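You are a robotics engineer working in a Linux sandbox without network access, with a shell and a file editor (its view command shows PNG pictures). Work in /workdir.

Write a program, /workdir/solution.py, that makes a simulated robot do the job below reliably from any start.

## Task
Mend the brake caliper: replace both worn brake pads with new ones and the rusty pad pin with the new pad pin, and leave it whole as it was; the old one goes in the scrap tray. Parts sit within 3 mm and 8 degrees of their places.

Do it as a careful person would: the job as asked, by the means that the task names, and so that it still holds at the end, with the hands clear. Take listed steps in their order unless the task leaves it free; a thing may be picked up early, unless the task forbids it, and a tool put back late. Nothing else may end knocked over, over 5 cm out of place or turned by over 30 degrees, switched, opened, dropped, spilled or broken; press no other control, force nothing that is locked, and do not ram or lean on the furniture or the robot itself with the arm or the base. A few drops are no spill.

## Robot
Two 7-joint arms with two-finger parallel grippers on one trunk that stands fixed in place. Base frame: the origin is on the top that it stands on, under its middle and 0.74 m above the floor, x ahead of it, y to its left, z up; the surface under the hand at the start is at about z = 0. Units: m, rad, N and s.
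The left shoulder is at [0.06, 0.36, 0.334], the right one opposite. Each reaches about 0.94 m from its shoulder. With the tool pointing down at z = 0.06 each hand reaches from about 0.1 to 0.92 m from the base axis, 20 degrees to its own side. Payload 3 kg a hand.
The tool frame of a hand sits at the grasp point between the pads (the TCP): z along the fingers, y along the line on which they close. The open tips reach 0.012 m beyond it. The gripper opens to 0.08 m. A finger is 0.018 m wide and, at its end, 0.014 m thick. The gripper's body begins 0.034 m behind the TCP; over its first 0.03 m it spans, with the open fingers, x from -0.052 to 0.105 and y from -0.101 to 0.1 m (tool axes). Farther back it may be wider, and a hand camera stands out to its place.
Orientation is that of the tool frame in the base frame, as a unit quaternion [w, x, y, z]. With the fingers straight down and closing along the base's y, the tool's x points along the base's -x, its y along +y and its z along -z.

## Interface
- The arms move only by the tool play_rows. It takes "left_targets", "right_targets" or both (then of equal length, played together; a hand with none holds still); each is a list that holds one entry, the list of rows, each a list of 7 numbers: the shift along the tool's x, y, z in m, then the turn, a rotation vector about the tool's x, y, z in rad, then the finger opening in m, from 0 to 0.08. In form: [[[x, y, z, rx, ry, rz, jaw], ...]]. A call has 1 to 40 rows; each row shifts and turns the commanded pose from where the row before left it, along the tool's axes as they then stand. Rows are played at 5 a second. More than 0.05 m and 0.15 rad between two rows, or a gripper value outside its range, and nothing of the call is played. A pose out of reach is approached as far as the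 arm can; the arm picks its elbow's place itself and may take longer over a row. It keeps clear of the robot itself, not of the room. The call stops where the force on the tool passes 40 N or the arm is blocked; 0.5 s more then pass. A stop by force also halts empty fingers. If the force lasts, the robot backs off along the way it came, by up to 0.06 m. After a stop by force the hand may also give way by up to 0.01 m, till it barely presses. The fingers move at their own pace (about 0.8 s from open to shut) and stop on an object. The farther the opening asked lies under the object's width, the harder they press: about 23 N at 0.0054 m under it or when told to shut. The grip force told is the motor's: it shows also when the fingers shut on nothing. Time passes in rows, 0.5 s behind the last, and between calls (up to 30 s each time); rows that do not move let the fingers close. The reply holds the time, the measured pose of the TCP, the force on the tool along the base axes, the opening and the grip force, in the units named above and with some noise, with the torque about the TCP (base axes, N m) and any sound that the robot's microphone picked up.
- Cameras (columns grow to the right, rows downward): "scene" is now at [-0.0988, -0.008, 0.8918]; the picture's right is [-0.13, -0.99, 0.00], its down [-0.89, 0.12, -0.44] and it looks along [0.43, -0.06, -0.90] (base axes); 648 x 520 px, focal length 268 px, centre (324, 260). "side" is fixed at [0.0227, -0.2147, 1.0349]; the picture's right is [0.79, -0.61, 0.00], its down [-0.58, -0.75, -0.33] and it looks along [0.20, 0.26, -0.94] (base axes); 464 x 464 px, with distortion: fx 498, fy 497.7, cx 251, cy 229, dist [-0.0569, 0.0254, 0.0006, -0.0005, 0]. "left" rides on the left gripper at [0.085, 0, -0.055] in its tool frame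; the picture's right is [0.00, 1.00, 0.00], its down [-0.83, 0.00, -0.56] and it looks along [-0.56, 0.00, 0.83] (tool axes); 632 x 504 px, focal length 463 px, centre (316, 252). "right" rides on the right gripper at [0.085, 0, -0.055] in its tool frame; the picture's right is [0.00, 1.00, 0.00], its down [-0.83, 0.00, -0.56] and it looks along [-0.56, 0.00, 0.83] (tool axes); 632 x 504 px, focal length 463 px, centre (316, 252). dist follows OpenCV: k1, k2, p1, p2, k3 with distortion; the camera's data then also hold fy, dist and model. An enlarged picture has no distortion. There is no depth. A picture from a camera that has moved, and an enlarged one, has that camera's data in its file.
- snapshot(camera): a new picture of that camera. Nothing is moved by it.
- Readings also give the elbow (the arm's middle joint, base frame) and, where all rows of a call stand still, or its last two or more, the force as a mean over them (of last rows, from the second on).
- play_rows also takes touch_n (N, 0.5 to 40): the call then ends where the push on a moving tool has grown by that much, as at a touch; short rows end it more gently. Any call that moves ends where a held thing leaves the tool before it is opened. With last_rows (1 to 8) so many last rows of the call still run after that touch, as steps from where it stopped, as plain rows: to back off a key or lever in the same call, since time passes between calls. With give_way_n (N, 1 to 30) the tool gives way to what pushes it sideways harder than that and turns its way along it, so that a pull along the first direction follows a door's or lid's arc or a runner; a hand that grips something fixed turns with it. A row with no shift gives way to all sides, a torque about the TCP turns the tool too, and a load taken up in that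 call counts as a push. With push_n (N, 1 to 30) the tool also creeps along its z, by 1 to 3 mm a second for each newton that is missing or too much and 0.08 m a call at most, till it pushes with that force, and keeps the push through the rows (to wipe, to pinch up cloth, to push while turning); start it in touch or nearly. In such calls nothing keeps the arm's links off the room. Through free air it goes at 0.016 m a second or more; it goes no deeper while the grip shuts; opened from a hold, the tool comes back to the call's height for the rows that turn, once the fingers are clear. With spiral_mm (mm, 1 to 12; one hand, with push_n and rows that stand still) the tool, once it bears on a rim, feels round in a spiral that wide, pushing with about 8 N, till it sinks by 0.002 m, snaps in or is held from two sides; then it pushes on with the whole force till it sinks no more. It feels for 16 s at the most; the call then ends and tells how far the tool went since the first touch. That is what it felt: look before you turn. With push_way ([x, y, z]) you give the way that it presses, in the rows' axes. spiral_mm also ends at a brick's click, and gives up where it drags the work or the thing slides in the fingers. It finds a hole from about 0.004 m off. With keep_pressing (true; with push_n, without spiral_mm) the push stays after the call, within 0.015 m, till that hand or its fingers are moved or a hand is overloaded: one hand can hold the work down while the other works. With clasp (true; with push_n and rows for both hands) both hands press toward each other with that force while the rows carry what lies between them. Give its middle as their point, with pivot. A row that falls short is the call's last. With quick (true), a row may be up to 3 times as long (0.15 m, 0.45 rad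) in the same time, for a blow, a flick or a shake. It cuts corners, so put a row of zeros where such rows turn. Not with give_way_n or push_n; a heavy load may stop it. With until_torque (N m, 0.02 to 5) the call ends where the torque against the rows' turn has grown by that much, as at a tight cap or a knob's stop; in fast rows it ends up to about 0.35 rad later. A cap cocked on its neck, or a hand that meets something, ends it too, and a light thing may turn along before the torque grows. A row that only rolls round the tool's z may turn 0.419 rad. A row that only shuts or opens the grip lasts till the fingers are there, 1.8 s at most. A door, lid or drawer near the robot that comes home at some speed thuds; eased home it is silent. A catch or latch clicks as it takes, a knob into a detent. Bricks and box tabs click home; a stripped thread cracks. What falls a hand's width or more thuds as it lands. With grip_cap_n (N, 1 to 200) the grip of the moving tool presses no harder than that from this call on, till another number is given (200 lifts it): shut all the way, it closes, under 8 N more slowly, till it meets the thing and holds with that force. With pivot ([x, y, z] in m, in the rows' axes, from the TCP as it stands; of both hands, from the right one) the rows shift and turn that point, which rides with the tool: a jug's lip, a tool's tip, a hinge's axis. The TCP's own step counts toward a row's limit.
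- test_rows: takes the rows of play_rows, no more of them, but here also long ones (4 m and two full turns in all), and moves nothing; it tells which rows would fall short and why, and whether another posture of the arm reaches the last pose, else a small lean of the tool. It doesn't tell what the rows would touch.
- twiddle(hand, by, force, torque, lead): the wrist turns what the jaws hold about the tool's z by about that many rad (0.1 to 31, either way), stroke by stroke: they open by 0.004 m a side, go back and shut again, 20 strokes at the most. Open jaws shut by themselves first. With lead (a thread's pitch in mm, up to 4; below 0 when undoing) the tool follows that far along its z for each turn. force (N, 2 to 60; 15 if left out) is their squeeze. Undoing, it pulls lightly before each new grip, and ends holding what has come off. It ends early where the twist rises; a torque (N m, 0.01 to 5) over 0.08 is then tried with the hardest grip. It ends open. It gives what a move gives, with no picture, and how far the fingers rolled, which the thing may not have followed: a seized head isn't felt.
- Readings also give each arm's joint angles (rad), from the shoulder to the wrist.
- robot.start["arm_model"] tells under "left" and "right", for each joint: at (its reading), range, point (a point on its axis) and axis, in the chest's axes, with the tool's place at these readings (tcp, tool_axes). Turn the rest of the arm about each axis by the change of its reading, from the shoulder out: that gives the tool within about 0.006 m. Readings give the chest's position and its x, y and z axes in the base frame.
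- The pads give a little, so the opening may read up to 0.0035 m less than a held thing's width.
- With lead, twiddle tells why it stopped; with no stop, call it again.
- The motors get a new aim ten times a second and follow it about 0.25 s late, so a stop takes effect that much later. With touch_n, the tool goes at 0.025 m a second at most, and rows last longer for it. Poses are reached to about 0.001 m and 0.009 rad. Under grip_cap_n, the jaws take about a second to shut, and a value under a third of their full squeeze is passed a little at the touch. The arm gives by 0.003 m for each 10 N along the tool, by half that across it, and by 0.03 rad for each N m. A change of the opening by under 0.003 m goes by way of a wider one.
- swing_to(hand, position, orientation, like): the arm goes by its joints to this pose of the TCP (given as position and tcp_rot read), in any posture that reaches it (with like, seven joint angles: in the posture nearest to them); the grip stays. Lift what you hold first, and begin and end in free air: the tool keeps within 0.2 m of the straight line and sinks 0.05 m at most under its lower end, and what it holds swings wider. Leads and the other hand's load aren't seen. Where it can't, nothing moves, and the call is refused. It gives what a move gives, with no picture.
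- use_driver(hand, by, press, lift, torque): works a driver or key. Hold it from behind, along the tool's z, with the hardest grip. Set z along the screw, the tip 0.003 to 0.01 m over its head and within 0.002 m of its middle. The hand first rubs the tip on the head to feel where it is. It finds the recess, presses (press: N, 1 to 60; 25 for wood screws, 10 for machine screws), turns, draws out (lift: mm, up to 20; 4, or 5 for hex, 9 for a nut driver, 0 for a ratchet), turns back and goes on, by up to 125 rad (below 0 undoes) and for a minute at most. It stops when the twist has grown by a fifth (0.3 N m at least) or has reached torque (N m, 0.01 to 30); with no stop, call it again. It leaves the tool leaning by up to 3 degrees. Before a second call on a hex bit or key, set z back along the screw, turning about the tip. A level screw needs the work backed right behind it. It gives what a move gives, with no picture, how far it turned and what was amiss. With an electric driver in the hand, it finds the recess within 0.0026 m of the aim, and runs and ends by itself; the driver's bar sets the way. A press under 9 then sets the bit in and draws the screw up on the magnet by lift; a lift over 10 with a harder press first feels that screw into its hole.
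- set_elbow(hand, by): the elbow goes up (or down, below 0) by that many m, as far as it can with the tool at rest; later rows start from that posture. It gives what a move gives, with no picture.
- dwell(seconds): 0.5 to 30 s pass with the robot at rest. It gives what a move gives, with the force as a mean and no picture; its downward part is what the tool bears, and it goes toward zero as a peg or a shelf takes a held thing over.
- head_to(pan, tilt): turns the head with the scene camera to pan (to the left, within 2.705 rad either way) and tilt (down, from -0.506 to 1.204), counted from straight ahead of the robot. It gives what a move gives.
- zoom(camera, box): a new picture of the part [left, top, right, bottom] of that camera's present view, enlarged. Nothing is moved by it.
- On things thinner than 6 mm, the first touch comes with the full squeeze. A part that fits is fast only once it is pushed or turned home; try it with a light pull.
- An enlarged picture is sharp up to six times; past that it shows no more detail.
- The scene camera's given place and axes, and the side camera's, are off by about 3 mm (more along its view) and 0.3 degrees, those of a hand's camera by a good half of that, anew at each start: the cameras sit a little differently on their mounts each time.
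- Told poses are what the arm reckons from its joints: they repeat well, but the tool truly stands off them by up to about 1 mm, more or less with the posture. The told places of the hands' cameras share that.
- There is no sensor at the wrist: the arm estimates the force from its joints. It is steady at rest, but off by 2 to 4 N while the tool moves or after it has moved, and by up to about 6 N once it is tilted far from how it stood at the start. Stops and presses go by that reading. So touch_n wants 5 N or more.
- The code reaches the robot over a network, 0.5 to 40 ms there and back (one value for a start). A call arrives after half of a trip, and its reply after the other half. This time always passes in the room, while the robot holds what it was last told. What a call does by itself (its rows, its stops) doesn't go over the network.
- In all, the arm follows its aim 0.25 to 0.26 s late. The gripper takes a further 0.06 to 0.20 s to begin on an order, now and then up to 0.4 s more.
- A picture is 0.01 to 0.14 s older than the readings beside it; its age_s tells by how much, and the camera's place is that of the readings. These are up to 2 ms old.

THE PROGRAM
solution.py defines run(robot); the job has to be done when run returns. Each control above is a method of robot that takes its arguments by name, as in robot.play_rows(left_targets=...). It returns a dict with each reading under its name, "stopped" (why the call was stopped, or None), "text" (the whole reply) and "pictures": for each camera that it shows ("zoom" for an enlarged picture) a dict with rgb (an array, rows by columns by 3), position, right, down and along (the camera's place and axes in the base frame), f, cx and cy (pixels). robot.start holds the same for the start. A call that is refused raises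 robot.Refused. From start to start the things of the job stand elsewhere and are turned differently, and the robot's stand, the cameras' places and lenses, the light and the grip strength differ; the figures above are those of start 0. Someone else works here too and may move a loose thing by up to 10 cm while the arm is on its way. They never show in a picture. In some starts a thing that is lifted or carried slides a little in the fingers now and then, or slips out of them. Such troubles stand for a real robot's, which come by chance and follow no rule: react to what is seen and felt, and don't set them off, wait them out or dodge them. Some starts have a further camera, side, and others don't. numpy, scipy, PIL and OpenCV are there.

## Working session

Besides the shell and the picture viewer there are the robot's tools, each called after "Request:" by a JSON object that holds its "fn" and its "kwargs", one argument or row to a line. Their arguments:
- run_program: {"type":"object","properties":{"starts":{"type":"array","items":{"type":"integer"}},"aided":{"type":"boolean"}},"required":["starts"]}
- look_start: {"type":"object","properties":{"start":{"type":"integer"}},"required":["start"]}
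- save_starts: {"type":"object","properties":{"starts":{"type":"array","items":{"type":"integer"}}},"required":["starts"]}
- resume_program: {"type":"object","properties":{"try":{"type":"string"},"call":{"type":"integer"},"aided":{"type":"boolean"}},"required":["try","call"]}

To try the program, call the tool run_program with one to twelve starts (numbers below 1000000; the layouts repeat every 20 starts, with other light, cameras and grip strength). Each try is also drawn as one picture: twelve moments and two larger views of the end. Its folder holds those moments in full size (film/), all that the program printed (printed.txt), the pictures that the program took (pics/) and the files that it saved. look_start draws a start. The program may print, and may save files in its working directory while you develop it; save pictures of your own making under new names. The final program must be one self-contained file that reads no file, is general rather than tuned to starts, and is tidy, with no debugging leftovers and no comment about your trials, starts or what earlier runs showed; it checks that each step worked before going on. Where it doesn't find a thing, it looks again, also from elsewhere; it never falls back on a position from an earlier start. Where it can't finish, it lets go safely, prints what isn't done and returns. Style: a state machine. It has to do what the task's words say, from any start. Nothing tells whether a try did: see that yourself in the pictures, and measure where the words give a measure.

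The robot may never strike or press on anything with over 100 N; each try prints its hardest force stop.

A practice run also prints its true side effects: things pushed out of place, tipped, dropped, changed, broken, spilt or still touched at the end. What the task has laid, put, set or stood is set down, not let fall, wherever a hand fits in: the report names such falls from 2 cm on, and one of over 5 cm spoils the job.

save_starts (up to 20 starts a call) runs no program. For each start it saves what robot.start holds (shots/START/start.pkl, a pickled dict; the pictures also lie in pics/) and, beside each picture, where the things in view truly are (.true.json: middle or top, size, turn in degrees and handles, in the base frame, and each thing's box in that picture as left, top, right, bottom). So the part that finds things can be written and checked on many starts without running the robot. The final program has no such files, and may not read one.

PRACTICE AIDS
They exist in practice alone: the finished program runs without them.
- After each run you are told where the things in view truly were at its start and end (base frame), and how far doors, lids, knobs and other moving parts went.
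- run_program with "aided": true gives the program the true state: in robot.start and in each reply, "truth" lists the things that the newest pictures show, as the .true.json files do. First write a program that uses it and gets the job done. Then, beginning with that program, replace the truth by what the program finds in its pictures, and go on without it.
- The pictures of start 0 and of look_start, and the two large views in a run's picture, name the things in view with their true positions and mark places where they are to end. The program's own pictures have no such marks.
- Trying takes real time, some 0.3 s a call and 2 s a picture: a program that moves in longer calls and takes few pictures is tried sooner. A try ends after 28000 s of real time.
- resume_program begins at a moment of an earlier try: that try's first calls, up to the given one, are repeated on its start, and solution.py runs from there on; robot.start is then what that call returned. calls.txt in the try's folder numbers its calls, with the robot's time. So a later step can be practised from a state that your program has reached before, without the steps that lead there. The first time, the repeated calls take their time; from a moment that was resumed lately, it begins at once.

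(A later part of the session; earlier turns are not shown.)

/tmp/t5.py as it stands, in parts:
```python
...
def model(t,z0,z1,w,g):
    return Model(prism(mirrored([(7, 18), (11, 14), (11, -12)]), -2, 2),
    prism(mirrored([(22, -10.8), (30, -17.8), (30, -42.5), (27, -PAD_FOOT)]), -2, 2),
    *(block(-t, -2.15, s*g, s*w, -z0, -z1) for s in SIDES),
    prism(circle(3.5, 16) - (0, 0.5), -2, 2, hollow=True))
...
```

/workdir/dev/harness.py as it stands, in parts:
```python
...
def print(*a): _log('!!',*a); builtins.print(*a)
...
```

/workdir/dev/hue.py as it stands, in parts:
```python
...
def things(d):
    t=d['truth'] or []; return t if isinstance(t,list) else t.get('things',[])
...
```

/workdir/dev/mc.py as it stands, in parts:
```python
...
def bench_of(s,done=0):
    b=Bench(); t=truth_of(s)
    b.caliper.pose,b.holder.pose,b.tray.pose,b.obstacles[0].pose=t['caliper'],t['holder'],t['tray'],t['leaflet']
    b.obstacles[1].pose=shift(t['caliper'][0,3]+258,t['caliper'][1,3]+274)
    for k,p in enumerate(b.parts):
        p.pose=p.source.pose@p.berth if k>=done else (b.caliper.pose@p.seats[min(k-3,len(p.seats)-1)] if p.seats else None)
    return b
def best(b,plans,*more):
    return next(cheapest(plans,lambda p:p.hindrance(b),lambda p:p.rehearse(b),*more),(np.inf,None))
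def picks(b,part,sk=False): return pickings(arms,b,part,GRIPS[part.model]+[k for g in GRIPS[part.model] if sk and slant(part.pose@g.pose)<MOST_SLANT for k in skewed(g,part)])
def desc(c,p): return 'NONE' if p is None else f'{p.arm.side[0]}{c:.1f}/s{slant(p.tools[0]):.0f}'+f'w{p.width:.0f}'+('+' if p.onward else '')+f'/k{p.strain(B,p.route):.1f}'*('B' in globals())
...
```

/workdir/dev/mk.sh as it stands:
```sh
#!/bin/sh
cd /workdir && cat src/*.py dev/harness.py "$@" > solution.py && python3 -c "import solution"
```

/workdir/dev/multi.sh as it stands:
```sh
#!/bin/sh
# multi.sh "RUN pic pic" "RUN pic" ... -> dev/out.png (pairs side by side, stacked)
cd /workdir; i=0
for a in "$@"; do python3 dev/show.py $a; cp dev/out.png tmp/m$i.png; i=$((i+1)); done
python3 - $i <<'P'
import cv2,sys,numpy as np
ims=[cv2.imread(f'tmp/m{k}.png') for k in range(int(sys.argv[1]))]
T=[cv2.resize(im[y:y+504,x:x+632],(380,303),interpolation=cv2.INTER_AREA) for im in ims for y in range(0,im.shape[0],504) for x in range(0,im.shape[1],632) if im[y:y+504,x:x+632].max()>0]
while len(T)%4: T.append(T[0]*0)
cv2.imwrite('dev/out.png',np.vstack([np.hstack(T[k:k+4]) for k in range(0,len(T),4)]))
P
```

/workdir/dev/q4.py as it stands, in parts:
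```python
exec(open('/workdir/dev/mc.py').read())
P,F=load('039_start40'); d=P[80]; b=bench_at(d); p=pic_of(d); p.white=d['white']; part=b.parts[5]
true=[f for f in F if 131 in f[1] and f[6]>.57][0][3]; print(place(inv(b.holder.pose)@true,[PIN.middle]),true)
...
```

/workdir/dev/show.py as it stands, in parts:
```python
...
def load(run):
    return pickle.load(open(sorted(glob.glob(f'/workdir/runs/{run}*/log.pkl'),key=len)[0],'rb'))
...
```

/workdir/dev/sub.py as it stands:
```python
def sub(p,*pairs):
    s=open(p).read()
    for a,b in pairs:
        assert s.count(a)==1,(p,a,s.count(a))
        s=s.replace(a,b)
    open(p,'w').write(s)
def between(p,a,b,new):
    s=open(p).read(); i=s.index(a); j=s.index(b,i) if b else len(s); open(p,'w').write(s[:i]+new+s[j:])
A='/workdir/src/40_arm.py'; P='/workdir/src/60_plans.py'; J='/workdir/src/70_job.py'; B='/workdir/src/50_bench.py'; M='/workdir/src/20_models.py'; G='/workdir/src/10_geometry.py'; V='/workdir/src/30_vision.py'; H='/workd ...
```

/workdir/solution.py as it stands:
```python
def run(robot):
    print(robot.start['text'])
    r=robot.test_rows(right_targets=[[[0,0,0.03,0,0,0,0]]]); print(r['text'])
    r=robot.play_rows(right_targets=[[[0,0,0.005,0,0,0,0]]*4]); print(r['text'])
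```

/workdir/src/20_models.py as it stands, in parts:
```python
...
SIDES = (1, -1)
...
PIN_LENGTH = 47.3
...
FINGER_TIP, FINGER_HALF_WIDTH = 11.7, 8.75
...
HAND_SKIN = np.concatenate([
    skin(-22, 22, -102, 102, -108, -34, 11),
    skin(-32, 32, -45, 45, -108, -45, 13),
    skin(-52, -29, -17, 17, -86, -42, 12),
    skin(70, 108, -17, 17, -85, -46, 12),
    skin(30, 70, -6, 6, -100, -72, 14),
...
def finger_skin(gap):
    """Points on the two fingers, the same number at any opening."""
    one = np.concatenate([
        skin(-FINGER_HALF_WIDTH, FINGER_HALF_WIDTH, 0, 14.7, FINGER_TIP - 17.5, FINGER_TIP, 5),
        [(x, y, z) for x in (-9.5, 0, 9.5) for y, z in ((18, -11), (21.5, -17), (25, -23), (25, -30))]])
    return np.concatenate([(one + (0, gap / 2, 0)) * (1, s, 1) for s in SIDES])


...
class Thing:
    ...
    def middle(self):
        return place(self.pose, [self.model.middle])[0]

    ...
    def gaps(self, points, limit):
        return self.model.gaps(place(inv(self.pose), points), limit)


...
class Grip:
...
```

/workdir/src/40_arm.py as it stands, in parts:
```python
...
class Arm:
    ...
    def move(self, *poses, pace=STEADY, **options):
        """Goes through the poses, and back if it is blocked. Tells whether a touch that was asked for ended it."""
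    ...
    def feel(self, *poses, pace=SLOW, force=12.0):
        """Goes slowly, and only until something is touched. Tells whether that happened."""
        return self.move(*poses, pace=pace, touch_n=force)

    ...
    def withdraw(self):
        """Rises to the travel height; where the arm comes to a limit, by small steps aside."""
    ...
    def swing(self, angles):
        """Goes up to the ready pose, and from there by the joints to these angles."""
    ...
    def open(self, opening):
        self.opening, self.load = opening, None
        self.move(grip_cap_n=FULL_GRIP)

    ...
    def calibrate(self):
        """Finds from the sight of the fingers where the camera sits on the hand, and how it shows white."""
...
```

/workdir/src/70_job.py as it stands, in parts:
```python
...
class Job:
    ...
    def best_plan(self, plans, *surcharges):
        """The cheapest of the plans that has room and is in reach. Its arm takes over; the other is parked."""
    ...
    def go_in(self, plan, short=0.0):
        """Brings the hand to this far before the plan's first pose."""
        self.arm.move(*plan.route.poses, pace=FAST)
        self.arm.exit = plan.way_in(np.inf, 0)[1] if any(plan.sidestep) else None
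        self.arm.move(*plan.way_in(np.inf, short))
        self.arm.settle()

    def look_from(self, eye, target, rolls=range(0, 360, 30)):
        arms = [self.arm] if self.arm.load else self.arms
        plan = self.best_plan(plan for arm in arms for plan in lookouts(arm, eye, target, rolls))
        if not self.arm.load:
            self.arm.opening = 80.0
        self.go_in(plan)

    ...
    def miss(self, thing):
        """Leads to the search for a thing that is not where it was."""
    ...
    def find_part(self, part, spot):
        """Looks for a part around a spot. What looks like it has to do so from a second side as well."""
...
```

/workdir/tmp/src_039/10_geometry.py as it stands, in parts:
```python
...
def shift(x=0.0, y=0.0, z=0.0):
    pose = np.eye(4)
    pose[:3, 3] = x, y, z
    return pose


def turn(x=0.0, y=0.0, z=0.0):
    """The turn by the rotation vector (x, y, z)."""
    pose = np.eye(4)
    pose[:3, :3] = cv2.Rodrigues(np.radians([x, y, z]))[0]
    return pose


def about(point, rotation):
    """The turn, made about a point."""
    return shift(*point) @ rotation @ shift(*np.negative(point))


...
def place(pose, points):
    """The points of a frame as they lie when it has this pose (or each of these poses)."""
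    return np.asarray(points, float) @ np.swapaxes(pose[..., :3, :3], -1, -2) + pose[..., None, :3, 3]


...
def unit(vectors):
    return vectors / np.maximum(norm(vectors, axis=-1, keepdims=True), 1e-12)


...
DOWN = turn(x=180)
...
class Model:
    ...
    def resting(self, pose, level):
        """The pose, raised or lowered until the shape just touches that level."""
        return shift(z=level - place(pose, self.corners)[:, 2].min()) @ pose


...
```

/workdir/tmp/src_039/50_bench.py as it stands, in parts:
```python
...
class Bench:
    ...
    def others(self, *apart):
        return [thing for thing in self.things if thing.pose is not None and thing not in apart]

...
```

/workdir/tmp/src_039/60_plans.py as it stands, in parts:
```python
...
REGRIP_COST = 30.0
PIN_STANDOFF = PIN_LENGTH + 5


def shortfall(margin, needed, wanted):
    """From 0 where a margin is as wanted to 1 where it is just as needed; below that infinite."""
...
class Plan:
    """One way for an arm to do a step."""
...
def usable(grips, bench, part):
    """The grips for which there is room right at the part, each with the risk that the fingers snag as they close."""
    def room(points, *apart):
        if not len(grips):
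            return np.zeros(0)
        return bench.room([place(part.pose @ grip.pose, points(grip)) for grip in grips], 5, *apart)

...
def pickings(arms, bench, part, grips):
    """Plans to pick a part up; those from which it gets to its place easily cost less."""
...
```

```bash
cd /workdir; cat > dev/rake.py <<'E'
exec(open('/workdir/dev/mc.py').read())
kind=sys.argv[1]
def rakes(part):
    floor=place(part.pose,part.model.corners)[:,2].min()
    marks=place(part.pose,[(x,0,0) for x in (14,-15,-42)] if part.model is PIN else [(0,0,16),(0,28,-43),(0,-28,-43),(0,28,-19),(0,-28,-19)])
    for yaw,pitch,roll in itertools.product(range(0,360,15),(-25,-12,0,15,30,45),(0,-12,12,-24,24)):
        att=turn(z=yaw)@DOWN@turn(y=-pitch)@turn(x=roll)
        for gap in (20,74):
            for side in SIDES:
                if roll*side<0: continue
                tips=place(att,finger_skin(gap+6)); tip=place(att,[(0,side*(gap/2-4),FINGER_TIP-3)])[0]
                for m in marks:
                    tool=shift(*(m-tip)[:2],floor+.8-tips[:,2].min())@att
                    yield Grip(inv(part.pose)@tool,gap,8)
for s,pose,c,_ in pickle.load(open(f'dev/map_{kind}.pkl','rb')):
    if c<np.inf: continue
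    B=b=bench_of(s,5 if kind=='pin' else 4); part=b.parts[5 if kind=='pin' else 4]; part.pose=pose
    c,p=best(b,picks(b,part,True))
    if p: continue
    t=time.time(); g=list(rakes(part)); n=len(list(usable(g,b,part))); c,p=best(b,pickings(arms,b,part,g))
    print(s,part.middle.round(),place(inv(b.caliper.pose),[part.middle])[0,:2].round(),len(g),n,desc(c,p),'' if not p else f'roll {np.degrees(np.arcsin(p.tools[0][2,1])):.0f}',f'{time.time()-t:.0f}s',flush=True)
E
export OMP_NUM_THREADS=1 OPENBLAS_NUM_THREADS=1; (timeout 560 python3 dev/rake.py pin > tmp/map_pin.txt & timeout 560 python3 dev/rake.py pad > tmp/map_pad.txt; wait); cat tmp/map_pin.txt tmp/map_pad.txt | sed 's/  */ /g'
```

```text
15 [187. 5. 13.] [ 17. -45.] 5184 2 NONE 3s
18 [295. 12. 13.] [-18. 57.] 5184 4 NONE 3s
5 [206. -6. 13.] [ 23. -24.] 5184 7 l50.2/s32w74/k1.4 roll -10 4s
16 [268. -84. 13.] [47. -5.] 5184 47 r46.9/s38w74/k0.5 roll 21 9s
14 [126. 122. 5.] [ 17. -108.] 5184 205 r44.9/s25w20/k2.5 roll 0 21s
17 [ 72. -61. 5.] [ 111. -139.] 5184 46 l46.2/s32w74/k0.7 roll -10 8s
8 [299. 103. 13.] [-45. 3.] 5184 24 l45.5/s38w74/k0.6 roll -21 7s
18 [359. 16. 5.] [-37. 118.] 5184 11 l47.4/s27w20/k1.1 roll 23 5s
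11 [256. 79. 13.] [-10. -33.] 5184 0 NONE 3s
8 [241. 58. 13.] [ 13. -42.] 5184 0 NONE 3s
15 [213. 49. 13.] [-33. -31.] 5184 2 l51.8/s38w20/k4.7 roll -21 3s
6 [ 238. -155. 5.] [ 75. -29.] 5184 135 l43.3/s28w74/k0.6 roll -23 8s
17 [228. 121. 5.] [-105. -35.] 5184 123 l42.4/s24w74/k0.5 roll -24 10s
6 [288. 6. 5.] [-93. -22.] 5184 76 l41.9/s19w74/k0.0 roll 12 6s
13 [ 133. -316. 5.] [306. -76.] 5184 28 l45.8/s32w74/k0.0 roll 10 3s
3 [118. 72. 5.] [ 18. -116.] 5184 32 r46.5/s34w74/k0.4 roll 22 5s
19 [345. -15. 5.] [57. 78.] 5184 34 r42.3/s28w74/k0.2 roll 23 4s
3 [320. 114. 5.] [-74. 68.] 5184 14 r45.0/s34w74/k0.0 roll 22 4s
14 [284. 175. 5.] [-75. 31.] 5184 31 l44.5/s28w74/k1.2 roll -23 5s
6 [247. -49. 13.] [-30. -47.] 8640 58 l43.8/s15w74/k1.7 roll 0 8s
14 [82. 46. 5.] [ 102. -131.] 8640 50 r48.4/s27w74/k2.8 roll -23 8s
18 [373. 25. 5.] [-50. 130.] 8640 11 l45.7/s0w74/k2.8 roll 0 5s
3 [155. 8. 5.] [ 71. -64.] 8640 26 r44.9/s34w74/k0.0 roll -22 6s
14 [90. 77. 5.] [ 69. -132.] 8640 115 r46.3/s28w74/k3.5 roll 23 18s
9 [391. 60. 5.] [-27. 103.] 8640 56 r43.7/s27w74/k0.8 roll -23 11s
2 [350. 99. 5.] [-103. 39.] 8640 1 l50.1/s34w74/k2.9 roll 22 4s
3 [196. 30. 13.] [ 39. -30.] 8640 28 l47.3/s34w20/k0.7 roll -22 8s
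2 [283. -31. 13.] [40. 9.] 8640 60 r45.8/s19w74/k1.6 roll 12 12s
13 [ 377. -104. 5.] [ 38. 105.] 8640 47 l43.7/s17w20/k1.4 roll 12 9s
14 [145. 122. 5.] [ 11. -90.] 8640 179 r45.7/s17w74/k1.2 roll 12 19s
3 [140. 78. 5.] [ 7. -96.] 8640 42 r46.4/s25w74/k2.3 roll 0 11s
8 [226. 58. 13.] [ 17. -57.] 8640 81 r44.7/s15w74/k0.9 roll 0 10s
0 [213. -83. 13.] [ 47. -10.] 8640 35 l48.2/s28w20/k2.9 roll -23 7s
13 [394. -31. 5.] [-37. 103.] 8640 15 l46.2/s34w74/k0.1 roll -22 5s
```

```bash
cd /workdir/dev; cat >> ../src/60_plans.py <<'E'


def raked(part, track):
    """The pose that a lying part takes when a fingertip is drawn along the track."""
    pose = part.pose
    for tip in track:
        points = place(pose, [part.model.middle, *part.model.skin]) * (1, 1, 0)
        contact = points[norm(points - tip, axis=1).argmin()]
        way = unit(unit(contact - tip) + 0.7 * unit(track[-1] - track[0]))
        lever = np.cross(contact - points[0], way)[2] / SWING_RADIUS
        step = max(TIP_RADIUS - norm(contact - tip), 0) / (1 + lever ** 2)
        pose = shift(*way * step) @ about(points[0], turn(z=np.degrees(step * lever / SWING_RADIUS))) @ pose
    return pose


def strokes(bench, part):
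    """Strokes of a fingertip that move a lying part: how hemmed in it would end, and the stroke's two ends."""
    outline = place(part.pose, part.model.skin) * (1, 1, 0)
    for angle, aside, length in itertools.product(range(0, 360, 20), range(-30, 31, 10), (30, 60)):
        line = place(shift(*part.middle[:2]) @ turn(z=angle), [(x, aside, 0) for x in range(-60, 60, 2)])
        first = np.argmax(norm(line[:, None] - outline, axis=2).min(1) < TIP_RADIUS + 7)
        track = line[first:first + length // 2]
        points = place(raked(part, track), part.model.skin)
        if norm(points * (1, 1, 0) - outline, axis=1).max() > 8 and bench.room(points, 1, part) > -1.5:
            over = np.array([[*points.mean(0)[:2], 60]])
            yield sum((1 - thing.gaps(over, 150)[0] / 150) ** 2 for thing in bench.others(*bench.parts)), track[[0, -1]]


def rakes():
    """Poses of the tool in which its lowest fingertip stands on the origin, each with its opening."""
    for yaw, pitch, side in itertools.product(range(0, 360, 15), (20, 0, -20, -40), SIDES):
        for roll, opening in ((3, 12), (22, 12), (3, 80), (12, 80), (22, 80)):
            tool = turn(z=yaw) @ DOWN @ turn(y=pitch) @ turn(x=side * roll)
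            tip = place(tool, [(0, side * (opening / 2 + 7), FINGER_TIP - 3)])[0]
            yield shift(*-tip[:2], -place(tool, finger_skin(opening))[:, 2].min()) @ tool, opening


def rakings(arms, bench, part):
    """Plans to push a part that no hand can grasp toward the open."""
    floor = shift(z=place(part.pose, part.model.corners)[:, 2].min() + 1.5)
    tools, openings = map(np.array, zip(*rakes()))
    tips = np.array([place(floor @ tool, finger_skin(opening)) for tool, opening in zip(tools, openings)])
    hands, plans = place(floor @ tools, HAND_SKIN[::3]), []
    for confinement, ends in sorted(strokes(bench, part), key=lambda stroke: stroke[0]):
        free = np.arange(len(tools))
        for (points, needed), end in itertools.product(((tips, 0.5), (hands, 4)), ends):
            free = free[bench.room(points[free] + end, 5, *[part] * (end is not ends[0])) > needed]
        plans += [Plan(arm, [shift(*end) @ floor @ tools[index] for end in ends], openings[index] - 12, 30 * confinement)
                  for index in free for arm in arms]
        if len(plans) > 600:
            break
    return plans
E
python3 - <<'E'
from sub import *
sub(P,("PIN_STANDOFF = PIN_LENGTH + 5\n","PIN_STANDOFF = PIN_LENGTH + 5\nTIP_RADIUS = 8.0\nSWING_RADIUS = 20.0     # pushed this far off its middle, a lying part turns as much as it slides\n"),
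("""        free = np.arange(len(tools))
        for (points, needed), end in itertools.product(((tips, 0.5), (hands, 4)), ends):
            free = free[bench.room(points[free] + end, 5, *[part] * (end is not ends[0])) > needed]
""","""        free = np.flatnonzero(bench.room(tips + ends[0], 1) > 0.5)
        for end in ends:
            free = free[bench.room(hands[free] + end, 5) > 4]
"""))
E
cat > rake.py <<'E'
exec(open('/workdir/dev/mc.py').read())
kind=sys.argv[1]; rng=np.random.default_rng(0)
for s,pose,c,_ in pickle.load(open(f'/workdir/dev/map_{kind}.pkl','rb')):
    if c<np.inf: continue
    B=b=bench_of(s,5 if kind=='pin' else 4); part=b.parts[5 if kind=='pin' else 4]; part.pose=pose; txt=[]; t=time.time()
    for k in range(5):
        c,p=best(b,picks(b,part,True))
        txt.append(str(place(inv(b.caliper.pose),[part.middle])[0,:2].round().astype(int)))
        if p: txt.append('OK '+desc(c,p)); break
        plans=rakings(arms,b,part); pose=part.pose; part.pose=None
        c,p=best(b,plans); part.pose=pose
        if not p: txt.append(f'NO RAKE {len(plans)}'); break
        tips=place(np.array(p.tools),[(0,sg*(p.width/2+13),FINGER_TIP-3) for sg in SIDES]); e=tips[:,tips[0,:,2].argmin()]*(1,1,0)
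        q=raked(part,np.linspace(e[0],e[1],30))
        for level in (0,8,11.6):
            r=part.model.resting(q,level+.05)
            if b.room(place(r,part.model.skin),3,part)>-.2: q=r; break
        part.pose=q
    if k or not p: print(s,*txt,f'{time.time()-t:.0f}s',flush=True)
E
cd ..; export OMP_NUM_THREADS=1 OPENBLAS_NUM_THREADS=1; (timeout 570 python3 dev/rake.py pin > tmp/map_pin.txt & timeout 570 python3 dev/rake.py pad > tmp/map_pad.txt; wait); cat tmp/map_pin.txt tmp/map_pad.txt | sed 's/  */ /g'
```

```text
15 [ 17 -45] NO RAKE 2 32s
18 [-18 57] NO RAKE 6 32s
5 [ 23 -24] NO RAKE 40 30s
16 [47 -5] NO RAKE 602 28s
14 [ 17 -108] [ -9 -132] OK r47.0/s19w72/k2.7 29s
17 [ 111 -139] [ 126 -155] [ 154 -192] OK l47.1/s25w32/k1.7 42s
8 [-45 3] NO RAKE 178 24s
18 [-37 118] [-59 117] [-57 121] [-52 128] [-49 133] 137s
11 [-10 -33] NO RAKE 0 23s
8 [ 13 -42] NO RAKE 0 39s
15 [-33 -31] NO RAKE 28 25s
6 [ 75 -29] [ 64 -33] [ 55 -65] OK l45.1/s25w42/k3.4 33s
17 [-105 -35] [-120 -19] OK l46.3/s5w5/k2.0 16s
6 [-93 -22] [-98 -16] [-103 -11] OK l50.0/s5w64/k0.0 26s
13 [306 -76] NO RAKE 56 14s
6 [-30 -47] [-27 -49] OK r53.8/s30w65/k4.9 33s
14 [ 102 -131] [ 100 -146] [ 112 -141] [ 121 -135] [ 137 -127] NO RAKE 0 101s
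18 [-50 130] NO RAKE 18 12s
3 [ 71 -64] [ 68 -78] [ 68 -89] [ 62 -107] [ 73 -98] NO RAKE 32 118s
14 [ 69 -132] [ 64 -153] OK l53.6/s0w65/k7.9 41s
9 [-27 103] [-19 108] [-30 110] [-20 117] [-11 117] 199s
2 [-103 39] [-107 48] [-90 58] [-76 67] NO RAKE 0 44s
```

```bash
cd /workdir; grep -n "APPROACH the second new pad" runs/039_start36/log.txt; grep -n "APPROACH the new pin" runs/039_start40/log.txt; python3 - <<'E'
import pickle,numpy as np
for r,i,k,out in (('039_start36',69,10,'a'),('039_start40',172,11,'b')):
    P,F=pickle.load(open(f'runs/{r}/log.pkl','rb')); d=P[i]; print(d['tag'],d['bench'][k].round(2))
    open(f'dev/x_state_{out}.py','w').write('_BENCH='+repr([None if p is None else p.tolist() for p in d['bench']])+f'\n_K={k}\n')
E
cat > dev/x_drag.py <<'E'
def _prepare(job,robot):
    for t,p in zip(job.bench.things,_BENCH): t.pose=None if p is None else np.array(p)
    for a in job.arms: a.parked=abs(a.tool[1,3])>600
    job.arm=[a for a in job.arms if not a.parked][0]
    def run():
        job.arm.swing(READY_ANGLES); job.arm.calibrate(); arm=job.arm; job.arms=[arm]
        part=job.part=job.bench.things[_K]
        pin=part.model is PIN
        for mark,way,roll,pitch,opening,force in (
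            ((8,0,0) if pin else (0,0,10),(1,0,0) if pin else (0,0,1),3,0,80,6),
            ((-38,0,0) if pin else (0,20,-38),(-1,0,0) if pin else (0,0,-1),22,-20,80,6),
            ((-38,0,0) if pin else (0,20,-38),(-1,1,0) if pin else (0,1,0),12,-20,80,10),
            ((8,0,0) if pin else (0,0,-30),(1,-1,0) if pin else (0,-1,0),22,-40,12,10)):
            m=place(part.pose,[mark])[0]; w=unit((part.pose[:3,:3]@way)*(1,1,0))*50
            plans=[]
            for yaw in range(0,360,30):
                tool=turn(z=yaw)@DOWN@turn(y=pitch)@turn(x=roll)
                pts=place(tool,finger_skin(opening)); tip=place(tool,[(0,opening/2+(7 if roll<5 else 12),FINGER_TIP)])[0]
                tip=pts[pts[:,2]<pts[:,2].min()+1.5].mean(0)
                tool=shift(*(m-tip)[:2],13-pts[:,2].min())@tool
                plans.append(Plan(arm,[tool,shift(*w)@tool],opening-12,0.))
            plan=job.best_plan(plans); arm.opening=plan.opening; job.go_in(plan,10)
            t=arm.feel(shift(z=-12)@plan.tools[0],pace=CREEPING,force=6); z0=arm.tool[2,3]-plan.tools[0][2,3]+13
            arm.move(shift(*w)@arm.aim,pace=SLOW,push_n=force); z1=arm.tool[2,3]-plan.tools[0][2,3]+13
            txt=[l for l in arm.readings['text'].split('\n') if not l.startswith(('t:','left','right_','chest','head','right j'))]
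            arm.aim=arm.tool; arm.withdraw()
            old=part.pose; job.miss(part); job.look_from(np.append(m[:2],480),m*(1,1,0)); ok=job.find_part(part,m*(1,1,0))
            print(t,round(z0,1),round(z1,1),'asked',w,'moved',ok and place(part.pose,[mark])[0]-m,txt)
    job.run=run
E
dev/mk.sh dev/x_state_a.py dev/x_drag.py
```

```text
97:[208s call 176] APPROACH the second new pad
121:[255s call 219] APPROACH the second new pad
148:[336s call 270] APPROACH the second new pad
167:[377s call 306] APPROACH the second new pad
118:[308s call 219] APPROACH the new pin
150:[414s call 347] APPROACH the new pin
180:[520s call 426] APPROACH the new pin
209:[602s call 486] APPROACH the new pin
approach [[-0.000e+00  1.000e+00  3.000e-02  3.897e+02]
 [-0.000e+00 -3.000e-02  1.000e+00  6.982e+01]
 [ 1.000e+00  0.000e+00  0.000e+00  6.950e+00]
 [ 0.000e+00  0.000e+00  0.000e+00  1.000e+00]]
approach [[-1.0000e+00  0.0000e+00  8.0000e-02  3.1488e+02]
 [-0.0000e+00 -1.0000e+00  0.0000e+00  1.5188e+02]
 [ 8.0000e-02 -0.0000e+00  1.0000e+00  5.6100e+00]
 [ 0.0000e+00  0.0000e+00  0.0000e+00  1.0000e+00]]
```

Request:
{"fn": "resume_program", "kwargs": {
  "try": "039_start36",
  "call": 270
}}

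```text
start 36: the program ran to its end; ended at 403 s after 44 calls; force stops 0; side effects: none; picture: runs/041_start36/film.png
truly, at the start (base frame, m): new brake pad middle [0.379, -0.218, 0.044], turned -89.0 degrees; new brake pad middle [0.378, -0.168, 0.044], turned -89.0 degrees; new pad pin middle [0.316, -0.195, 0.027], turned 36.0 degrees; worn brake pad middle [0.283, -0.047, 0.168], turned -105.0 degrees; worn brake pad middle [0.287, -0.033, 0.168], turned 75.0 degrees; rusty pad pin middle [0.283, -0.046, 0.181], turned -105.0 degrees; scrap tray top [0.237, 0.163, 0.004], turned -64.0 degrees; brake leaflet middle [0.596, -0.07, 0.133], turned -85.0 degrees
truly, at the end (base frame, m): new brake pad middle [0.284, -0.046, 0.168], turned -105.0 degrees; new brake pad middle [0.388, 0.05, 0.005], turned 88.0 degrees; new pad pin middle [0.312, -0.2, 0.026], turned 7.0 degrees; worn brake pad middle [0.214, 0.123, 0.009], turned 116.0 degrees; worn brake pad middle [0.281, 0.157, 0.009], turned 19.0 degrees; rusty pad pin middle [0.222, 0.195, 0.009], turned 99.0 degrees; scrap tray top [0.237, 0.163, 0.004], turned -65.0 degrees; scrap tray middle [0.237, 0.163, 0.015], turned -65.0 degrees; brake leaflet middle [0.596, -0.07, 0.133], turned -85.0 degrees; duster middle [0.3, 0.365, 0.004], its own corners [[0.218, 0.438, 0.004], [0.226, 0.286, 0.003], [0.378, 0.297, 0.003], [0.369, 0.448, 0.005]], 100% lying open
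True 6.7 6.2 asked [ 1.6 50.   0. ] moved [ 1.8 46.1  0. ] []
True 9.6 9.0 asked [ -1.5 -50.   -0. ] moved [ -2.4 -52.1  -0. ] []
Traceback (most recent call last):
  File "solution.py", line 2071, in run
    try: job.run()
         ~~~~~~~^^
  File "solution.py", line 2097, in run
    plan=job.best_plan(plans); arm.opening=plan.opening; job.go_in(plan,10)
  File "solution.py", line 2019, in _bp
    try: p=_best(self,plans,*sur)
           ~~~~~^^^^^^^^^^^^^^^^^
  File "solution.py", line 1635, in best_plan
    raise NoRoom("no hand has room for it")
<run_path>.NoRoom: no hand has room for it
```

```bash
cd /workdir; dev/mk.sh dev/x_state_b.py dev/x_drag.py
```

```text
(no output)
```

Request:
{"fn": "resume_program", "kwargs": {
  "try": "039_start40",
  "call": 486
}}

```text
start 40: the program ran to its end; ended at 611 s after 7 calls; force stops 0; side effects: none; picture: runs/042_start40/film.png
truly, at the start (base frame, m): new brake pad middle [0.229, -0.221, 0.044], turned -68.0 degrees; new brake pad middle [0.211, -0.175, 0.044], turned -68.0 degrees; new pad pin middle [0.162, -0.223, 0.027], turned 57.0 degrees; worn brake pad middle [0.233, -0.047, 0.168], turned -105.0 degrees; worn brake pad middle [0.237, -0.033, 0.168], turned 75.0 degrees; rusty pad pin middle [0.233, -0.046, 0.181], turned -105.0 degrees; scrap tray top [0.188, 0.125, 0.004], turned -80.0 degrees; brake leaflet middle [0.452, -0.155, 0.133], turned -97.0 degrees
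truly, at the end (base frame, m): new brake pad middle [0.234, -0.046, 0.168], turned -105.0 degrees; new brake pad middle [0.236, -0.033, 0.168], turned 75.0 degrees; new pad pin middle [0.331, 0.15, 0.005], turned -91.0 degrees; worn brake pad middle [0.145, 0.143, 0.009], turned 100.0 degrees; worn brake pad middle [0.22, 0.155, 0.009], turned -171.0 degrees; rusty pad pin middle [0.228, 0.132, 0.009], turned 177.0 degrees; scrap tray top [0.188, 0.125, 0.004], turned -80.0 degrees
Traceback (most recent call last):
  File "solution.py", line 2071, in run
    try: job.run()
         ~~~~~~~^^
  File "solution.py", line 2097, in run
    plan=job.best_plan(plans); arm.opening=plan.opening; job.go_in(plan,10)
  File "solution.py", line 2019, in _bp
    try: p=_best(self,plans,*sur)
           ~~~~~^^^^^^^^^^^^^^^^^
  File "solution.py", line 1635, in best_plan
    raise NoRoom("no hand has room for it")
<run_path>.NoRoom: no hand has room for it
```

```bash
cd /workdir; sed -i 's/plan=job.best_plan(plans); arm.opening/old=part.pose; part.pose=None; plan=job.best_plan(plans); part.pose=old; arm.opening/; s/for yaw in range(0,360,30):/for yaw,sg in itertools.product(range(0,360,15),SIDES):/; s/@turn(x=roll)/@turn(x=roll*sg)/; s/((8,0,0) if pin else (0,0,10),(1,0,0) if pin/((8,0,0) if pin else (0,0,10),(-1,0,0) if pin/; s/(0,20,-38),(-1,0,0) if pin/(0,20,-38),(1,0.3,0) if pin/; s/(-1,1,0) if pin/(-.5,1,0) if pin/' dev/x_drag.py; dev/mk.sh dev/x_state_b.py dev/x_drag.py
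```

```text
(no output)
```

Request:
{"fn": "resume_program", "kwargs": {
  "try": "039_start40",
  "call": 486
}}

```text
start 40: the program ran to its end; ended at 625 s after 13 calls; force stops 1, the hardest at 40 N; side effects: none; picture: runs/043_start40/film.png
truly, at the start (base frame, m): new brake pad middle [0.229, -0.221, 0.044], turned -68.0 degrees; new brake pad middle [0.211, -0.175, 0.044], turned -68.0 degrees; new pad pin middle [0.162, -0.223, 0.027], turned 57.0 degrees; worn brake pad middle [0.233, -0.047, 0.168], turned -105.0 degrees; worn brake pad middle [0.237, -0.033, 0.168], turned 75.0 degrees; rusty pad pin middle [0.233, -0.046, 0.181], turned -105.0 degrees; scrap tray top [0.188, 0.125, 0.004], turned -80.0 degrees; brake leaflet middle [0.452, -0.155, 0.133], turned -97.0 degrees
truly, at the end (base frame, m): new brake pad middle [0.234, -0.046, 0.168], turned -105.0 degrees; new brake pad middle [0.236, -0.033, 0.168], turned 75.0 degrees; new pad pin middle [0.332, 0.15, 0.005], turned -91.0 degrees; worn brake pad middle [0.145, 0.143, 0.009], turned 100.0 degrees; worn brake pad middle [0.22, 0.155, 0.009], turned -171.0 degrees; rusty pad pin middle [0.228, 0.132, 0.009], turned 177.0 degrees; scrap tray top [0.188, 0.125, 0.004], turned -80.0 degrees; scrap tray middle [0.188, 0.125, 0.015], turned -80.0 degrees; duster middle [0.25, 0.365, 0.004], its own corners [[0.168, 0.438, 0.004], [0.176, 0.286, 0.003], [0.328, 0.297, 0.003], [0.319, 0.448, 0.005]], 100% lying open; brake leaflet middle [0.452, -0.155, 0.133], turned -97.0 degrees; pad holder middle [0.199, -0.207, 0.014], turned -70.0 degrees; red belt pack middle [0.279, 0.541, 0.011], turned -86.0 degrees
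Traceback (most recent call last):
  File "solution.py", line 2071, in run
    try: job.run()
         ~~~~~~~^^
  File "solution.py", line 2098, in run
    t=arm.feel(shift(z=-12)@plan.tools[0],pace=CREEPING,force=6); z0=arm.tool[2,3]-plan.tools[0][2,3]+13
  File "solution.py", line 882, in feel
    return self.move(*poses, pace=pace, touch_n=force)
           ~~~~~~~~~^^^^^^^^^^^^^^^^^^^^^^^^^^^^^^^^^^
  File "solution.py", line 877, in move
    raise Blocked(f"the {self.side} arm was stopped: {stopped}")
<run_path>.Blocked: the left arm was stopped: stopped in row 14 (left hand): the force on the tool passed its limit at 40 N (the readings are from after the stop); the commanded pose is now the measured one
```

```bash
cd /workdir; cut -c1-260 runs/043_start40/log.txt | head -8; sed -i 's/t=arm.feel(shift(z=-12)@plan.tools\[0\],pace=CREEPING,force=6);/t=arm.play(waypoints(arm.aim,[shift(z=-12)@plan.tools[0]],CREEPING,8),touch_n=6)[-130:-60];/' dev/x_drag.py; dev/mk.sh dev/x_state_b.py dev/x_drag.py
```

```text
       l 610.2 {'grip_cap_n': 200.0} p [450.4 360.1 685.6] F [-1.2  1.3 -1.1] gap 60.1 0.1 []
    calibrate left fingers -> False w 0.49 m 0.50 v 0.92 pic [0] d [ 1.1 -0.4 -1.3  0.  -0.   0. ] at [449.3 359.7 686.9] cpu 0.1
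    plan left cost 0.2+0.0 at [356.9 105.3  27.5] head 180 slant 3 roll 79 strain 0.7 route 0.3 step 0 grip None onward False tests 1 cpu 0.9
       l 622.2 {'touch_n': 6} p [305.7 105.1  26.2] F [-1.7  0.3 -0.3] gap 80.1 0.1 ['stopped in row 14 (left hand): the force on the tool passed its limit at 40 N (the readings are from after the stop); the commanded pose is now the me']
!! Traceback (most recent call last):
  File "solution.py", line 2071, in run
    try: job.run()
         ~~~~~~~^^
```

Request:
{"fn": "resume_program", "kwargs": {
  "try": "039_start40",
  "call": 486
}}

```text
start 40: the program ran to its end; ended at 641 s after 40 calls; force stops 0; side effects: none; picture: runs/044_start40/film.png
truly, at the start (base frame, m): new brake pad middle [0.229, -0.221, 0.044], turned -68.0 degrees; new brake pad middle [0.211, -0.175, 0.044], turned -68.0 degrees; new pad pin middle [0.162, -0.223, 0.027], turned 57.0 degrees; worn brake pad middle [0.233, -0.047, 0.168], turned -105.0 degrees; worn brake pad middle [0.237, -0.033, 0.168], turned 75.0 degrees; rusty pad pin middle [0.233, -0.046, 0.181], turned -105.0 degrees; scrap tray top [0.188, 0.125, 0.004], turned -80.0 degrees; brake leaflet middle [0.452, -0.155, 0.133], turned -97.0 degrees
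truly, at the end (base frame, m): new brake pad middle [0.234, -0.046, 0.168], turned -105.0 degrees; new brake pad middle [0.236, -0.033, 0.168], turned 75.0 degrees; new pad pin middle [0.381, 0.147, 0.005], turned -92.0 degrees; worn brake pad middle [0.145, 0.143, 0.009], turned 100.0 degrees; worn brake pad middle [0.22, 0.155, 0.009], turned -171.0 degrees; rusty pad pin middle [0.228, 0.132, 0.009], turned 177.0 degrees; scrap tray top [0.188, 0.125, 0.004], turned -80.0 degrees; scrap tray middle [0.188, 0.125, 0.015], turned -80.0 degrees; brake leaflet middle [0.452, -0.155, 0.133], turned -97.0 degrees
the force on the tool changed by as much as was asked; the commanded p 11.8 11.2 asked [50.   0.1 -0. ] moved False []
Traceback (most recent call last):
  File "solution.py", line 2071, in run
    try: job.run()
         ~~~~~~~^^
  File "solution.py", line 2089, in run
    m=place(part.pose,[mark])[0]; w=unit((part.pose[:3,:3]@way)*(1,1,0))*50
      ~~~~~^^^^^^^^^^^^^^^^^^
  File "solution.py", line 45, in place
    return np.asarray(points, float) @ np.swapaxes(pose[..., :3, :3], -1, -2) + pose[..., None, :3, 3]
                                                   ~~~~^^^^^^^^^^^^^
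TypeError: 'NoneType' object is not subscriptable
```

```bash
cd /workdir; cut -c1-200 runs/044_start40/log.txt | sed -n 4,12p;  dev/multi.sh "044_start40 0r 1 2 3"
```

```text
       l 622.4 {'touch_n': 6} p [305.5 105.1  26.3] F [-0.7  0.3  1.2] gap 80.1 0.1 ['TOUCH']
    plan left cost 2.4+0.0 at [352.3 151.5 391.4] head 180 slant 30 roll 73 strain 0.0 route 0.3 step 0 grip None onward False tests 1 cpu 0.1
    hunt_part the new pin -> False
    find_part the new pin true [] PIN -> False w 0.32 m 0.38 v 0.39 pic [22] d [-3.8  9.5  2.5  1.1  3.4  5.6] at [273.1 -33.8 201.4] cpu 7.1
!! the force on the tool changed by as much as was asked; the commanded p 11.8 11.2 asked [50.   0.1 -0. ] moved False []
!! Traceback (most recent call last):
  File "solution.py", line 2071, in run
    try: job.run()
         ~~~~~~~^^
```

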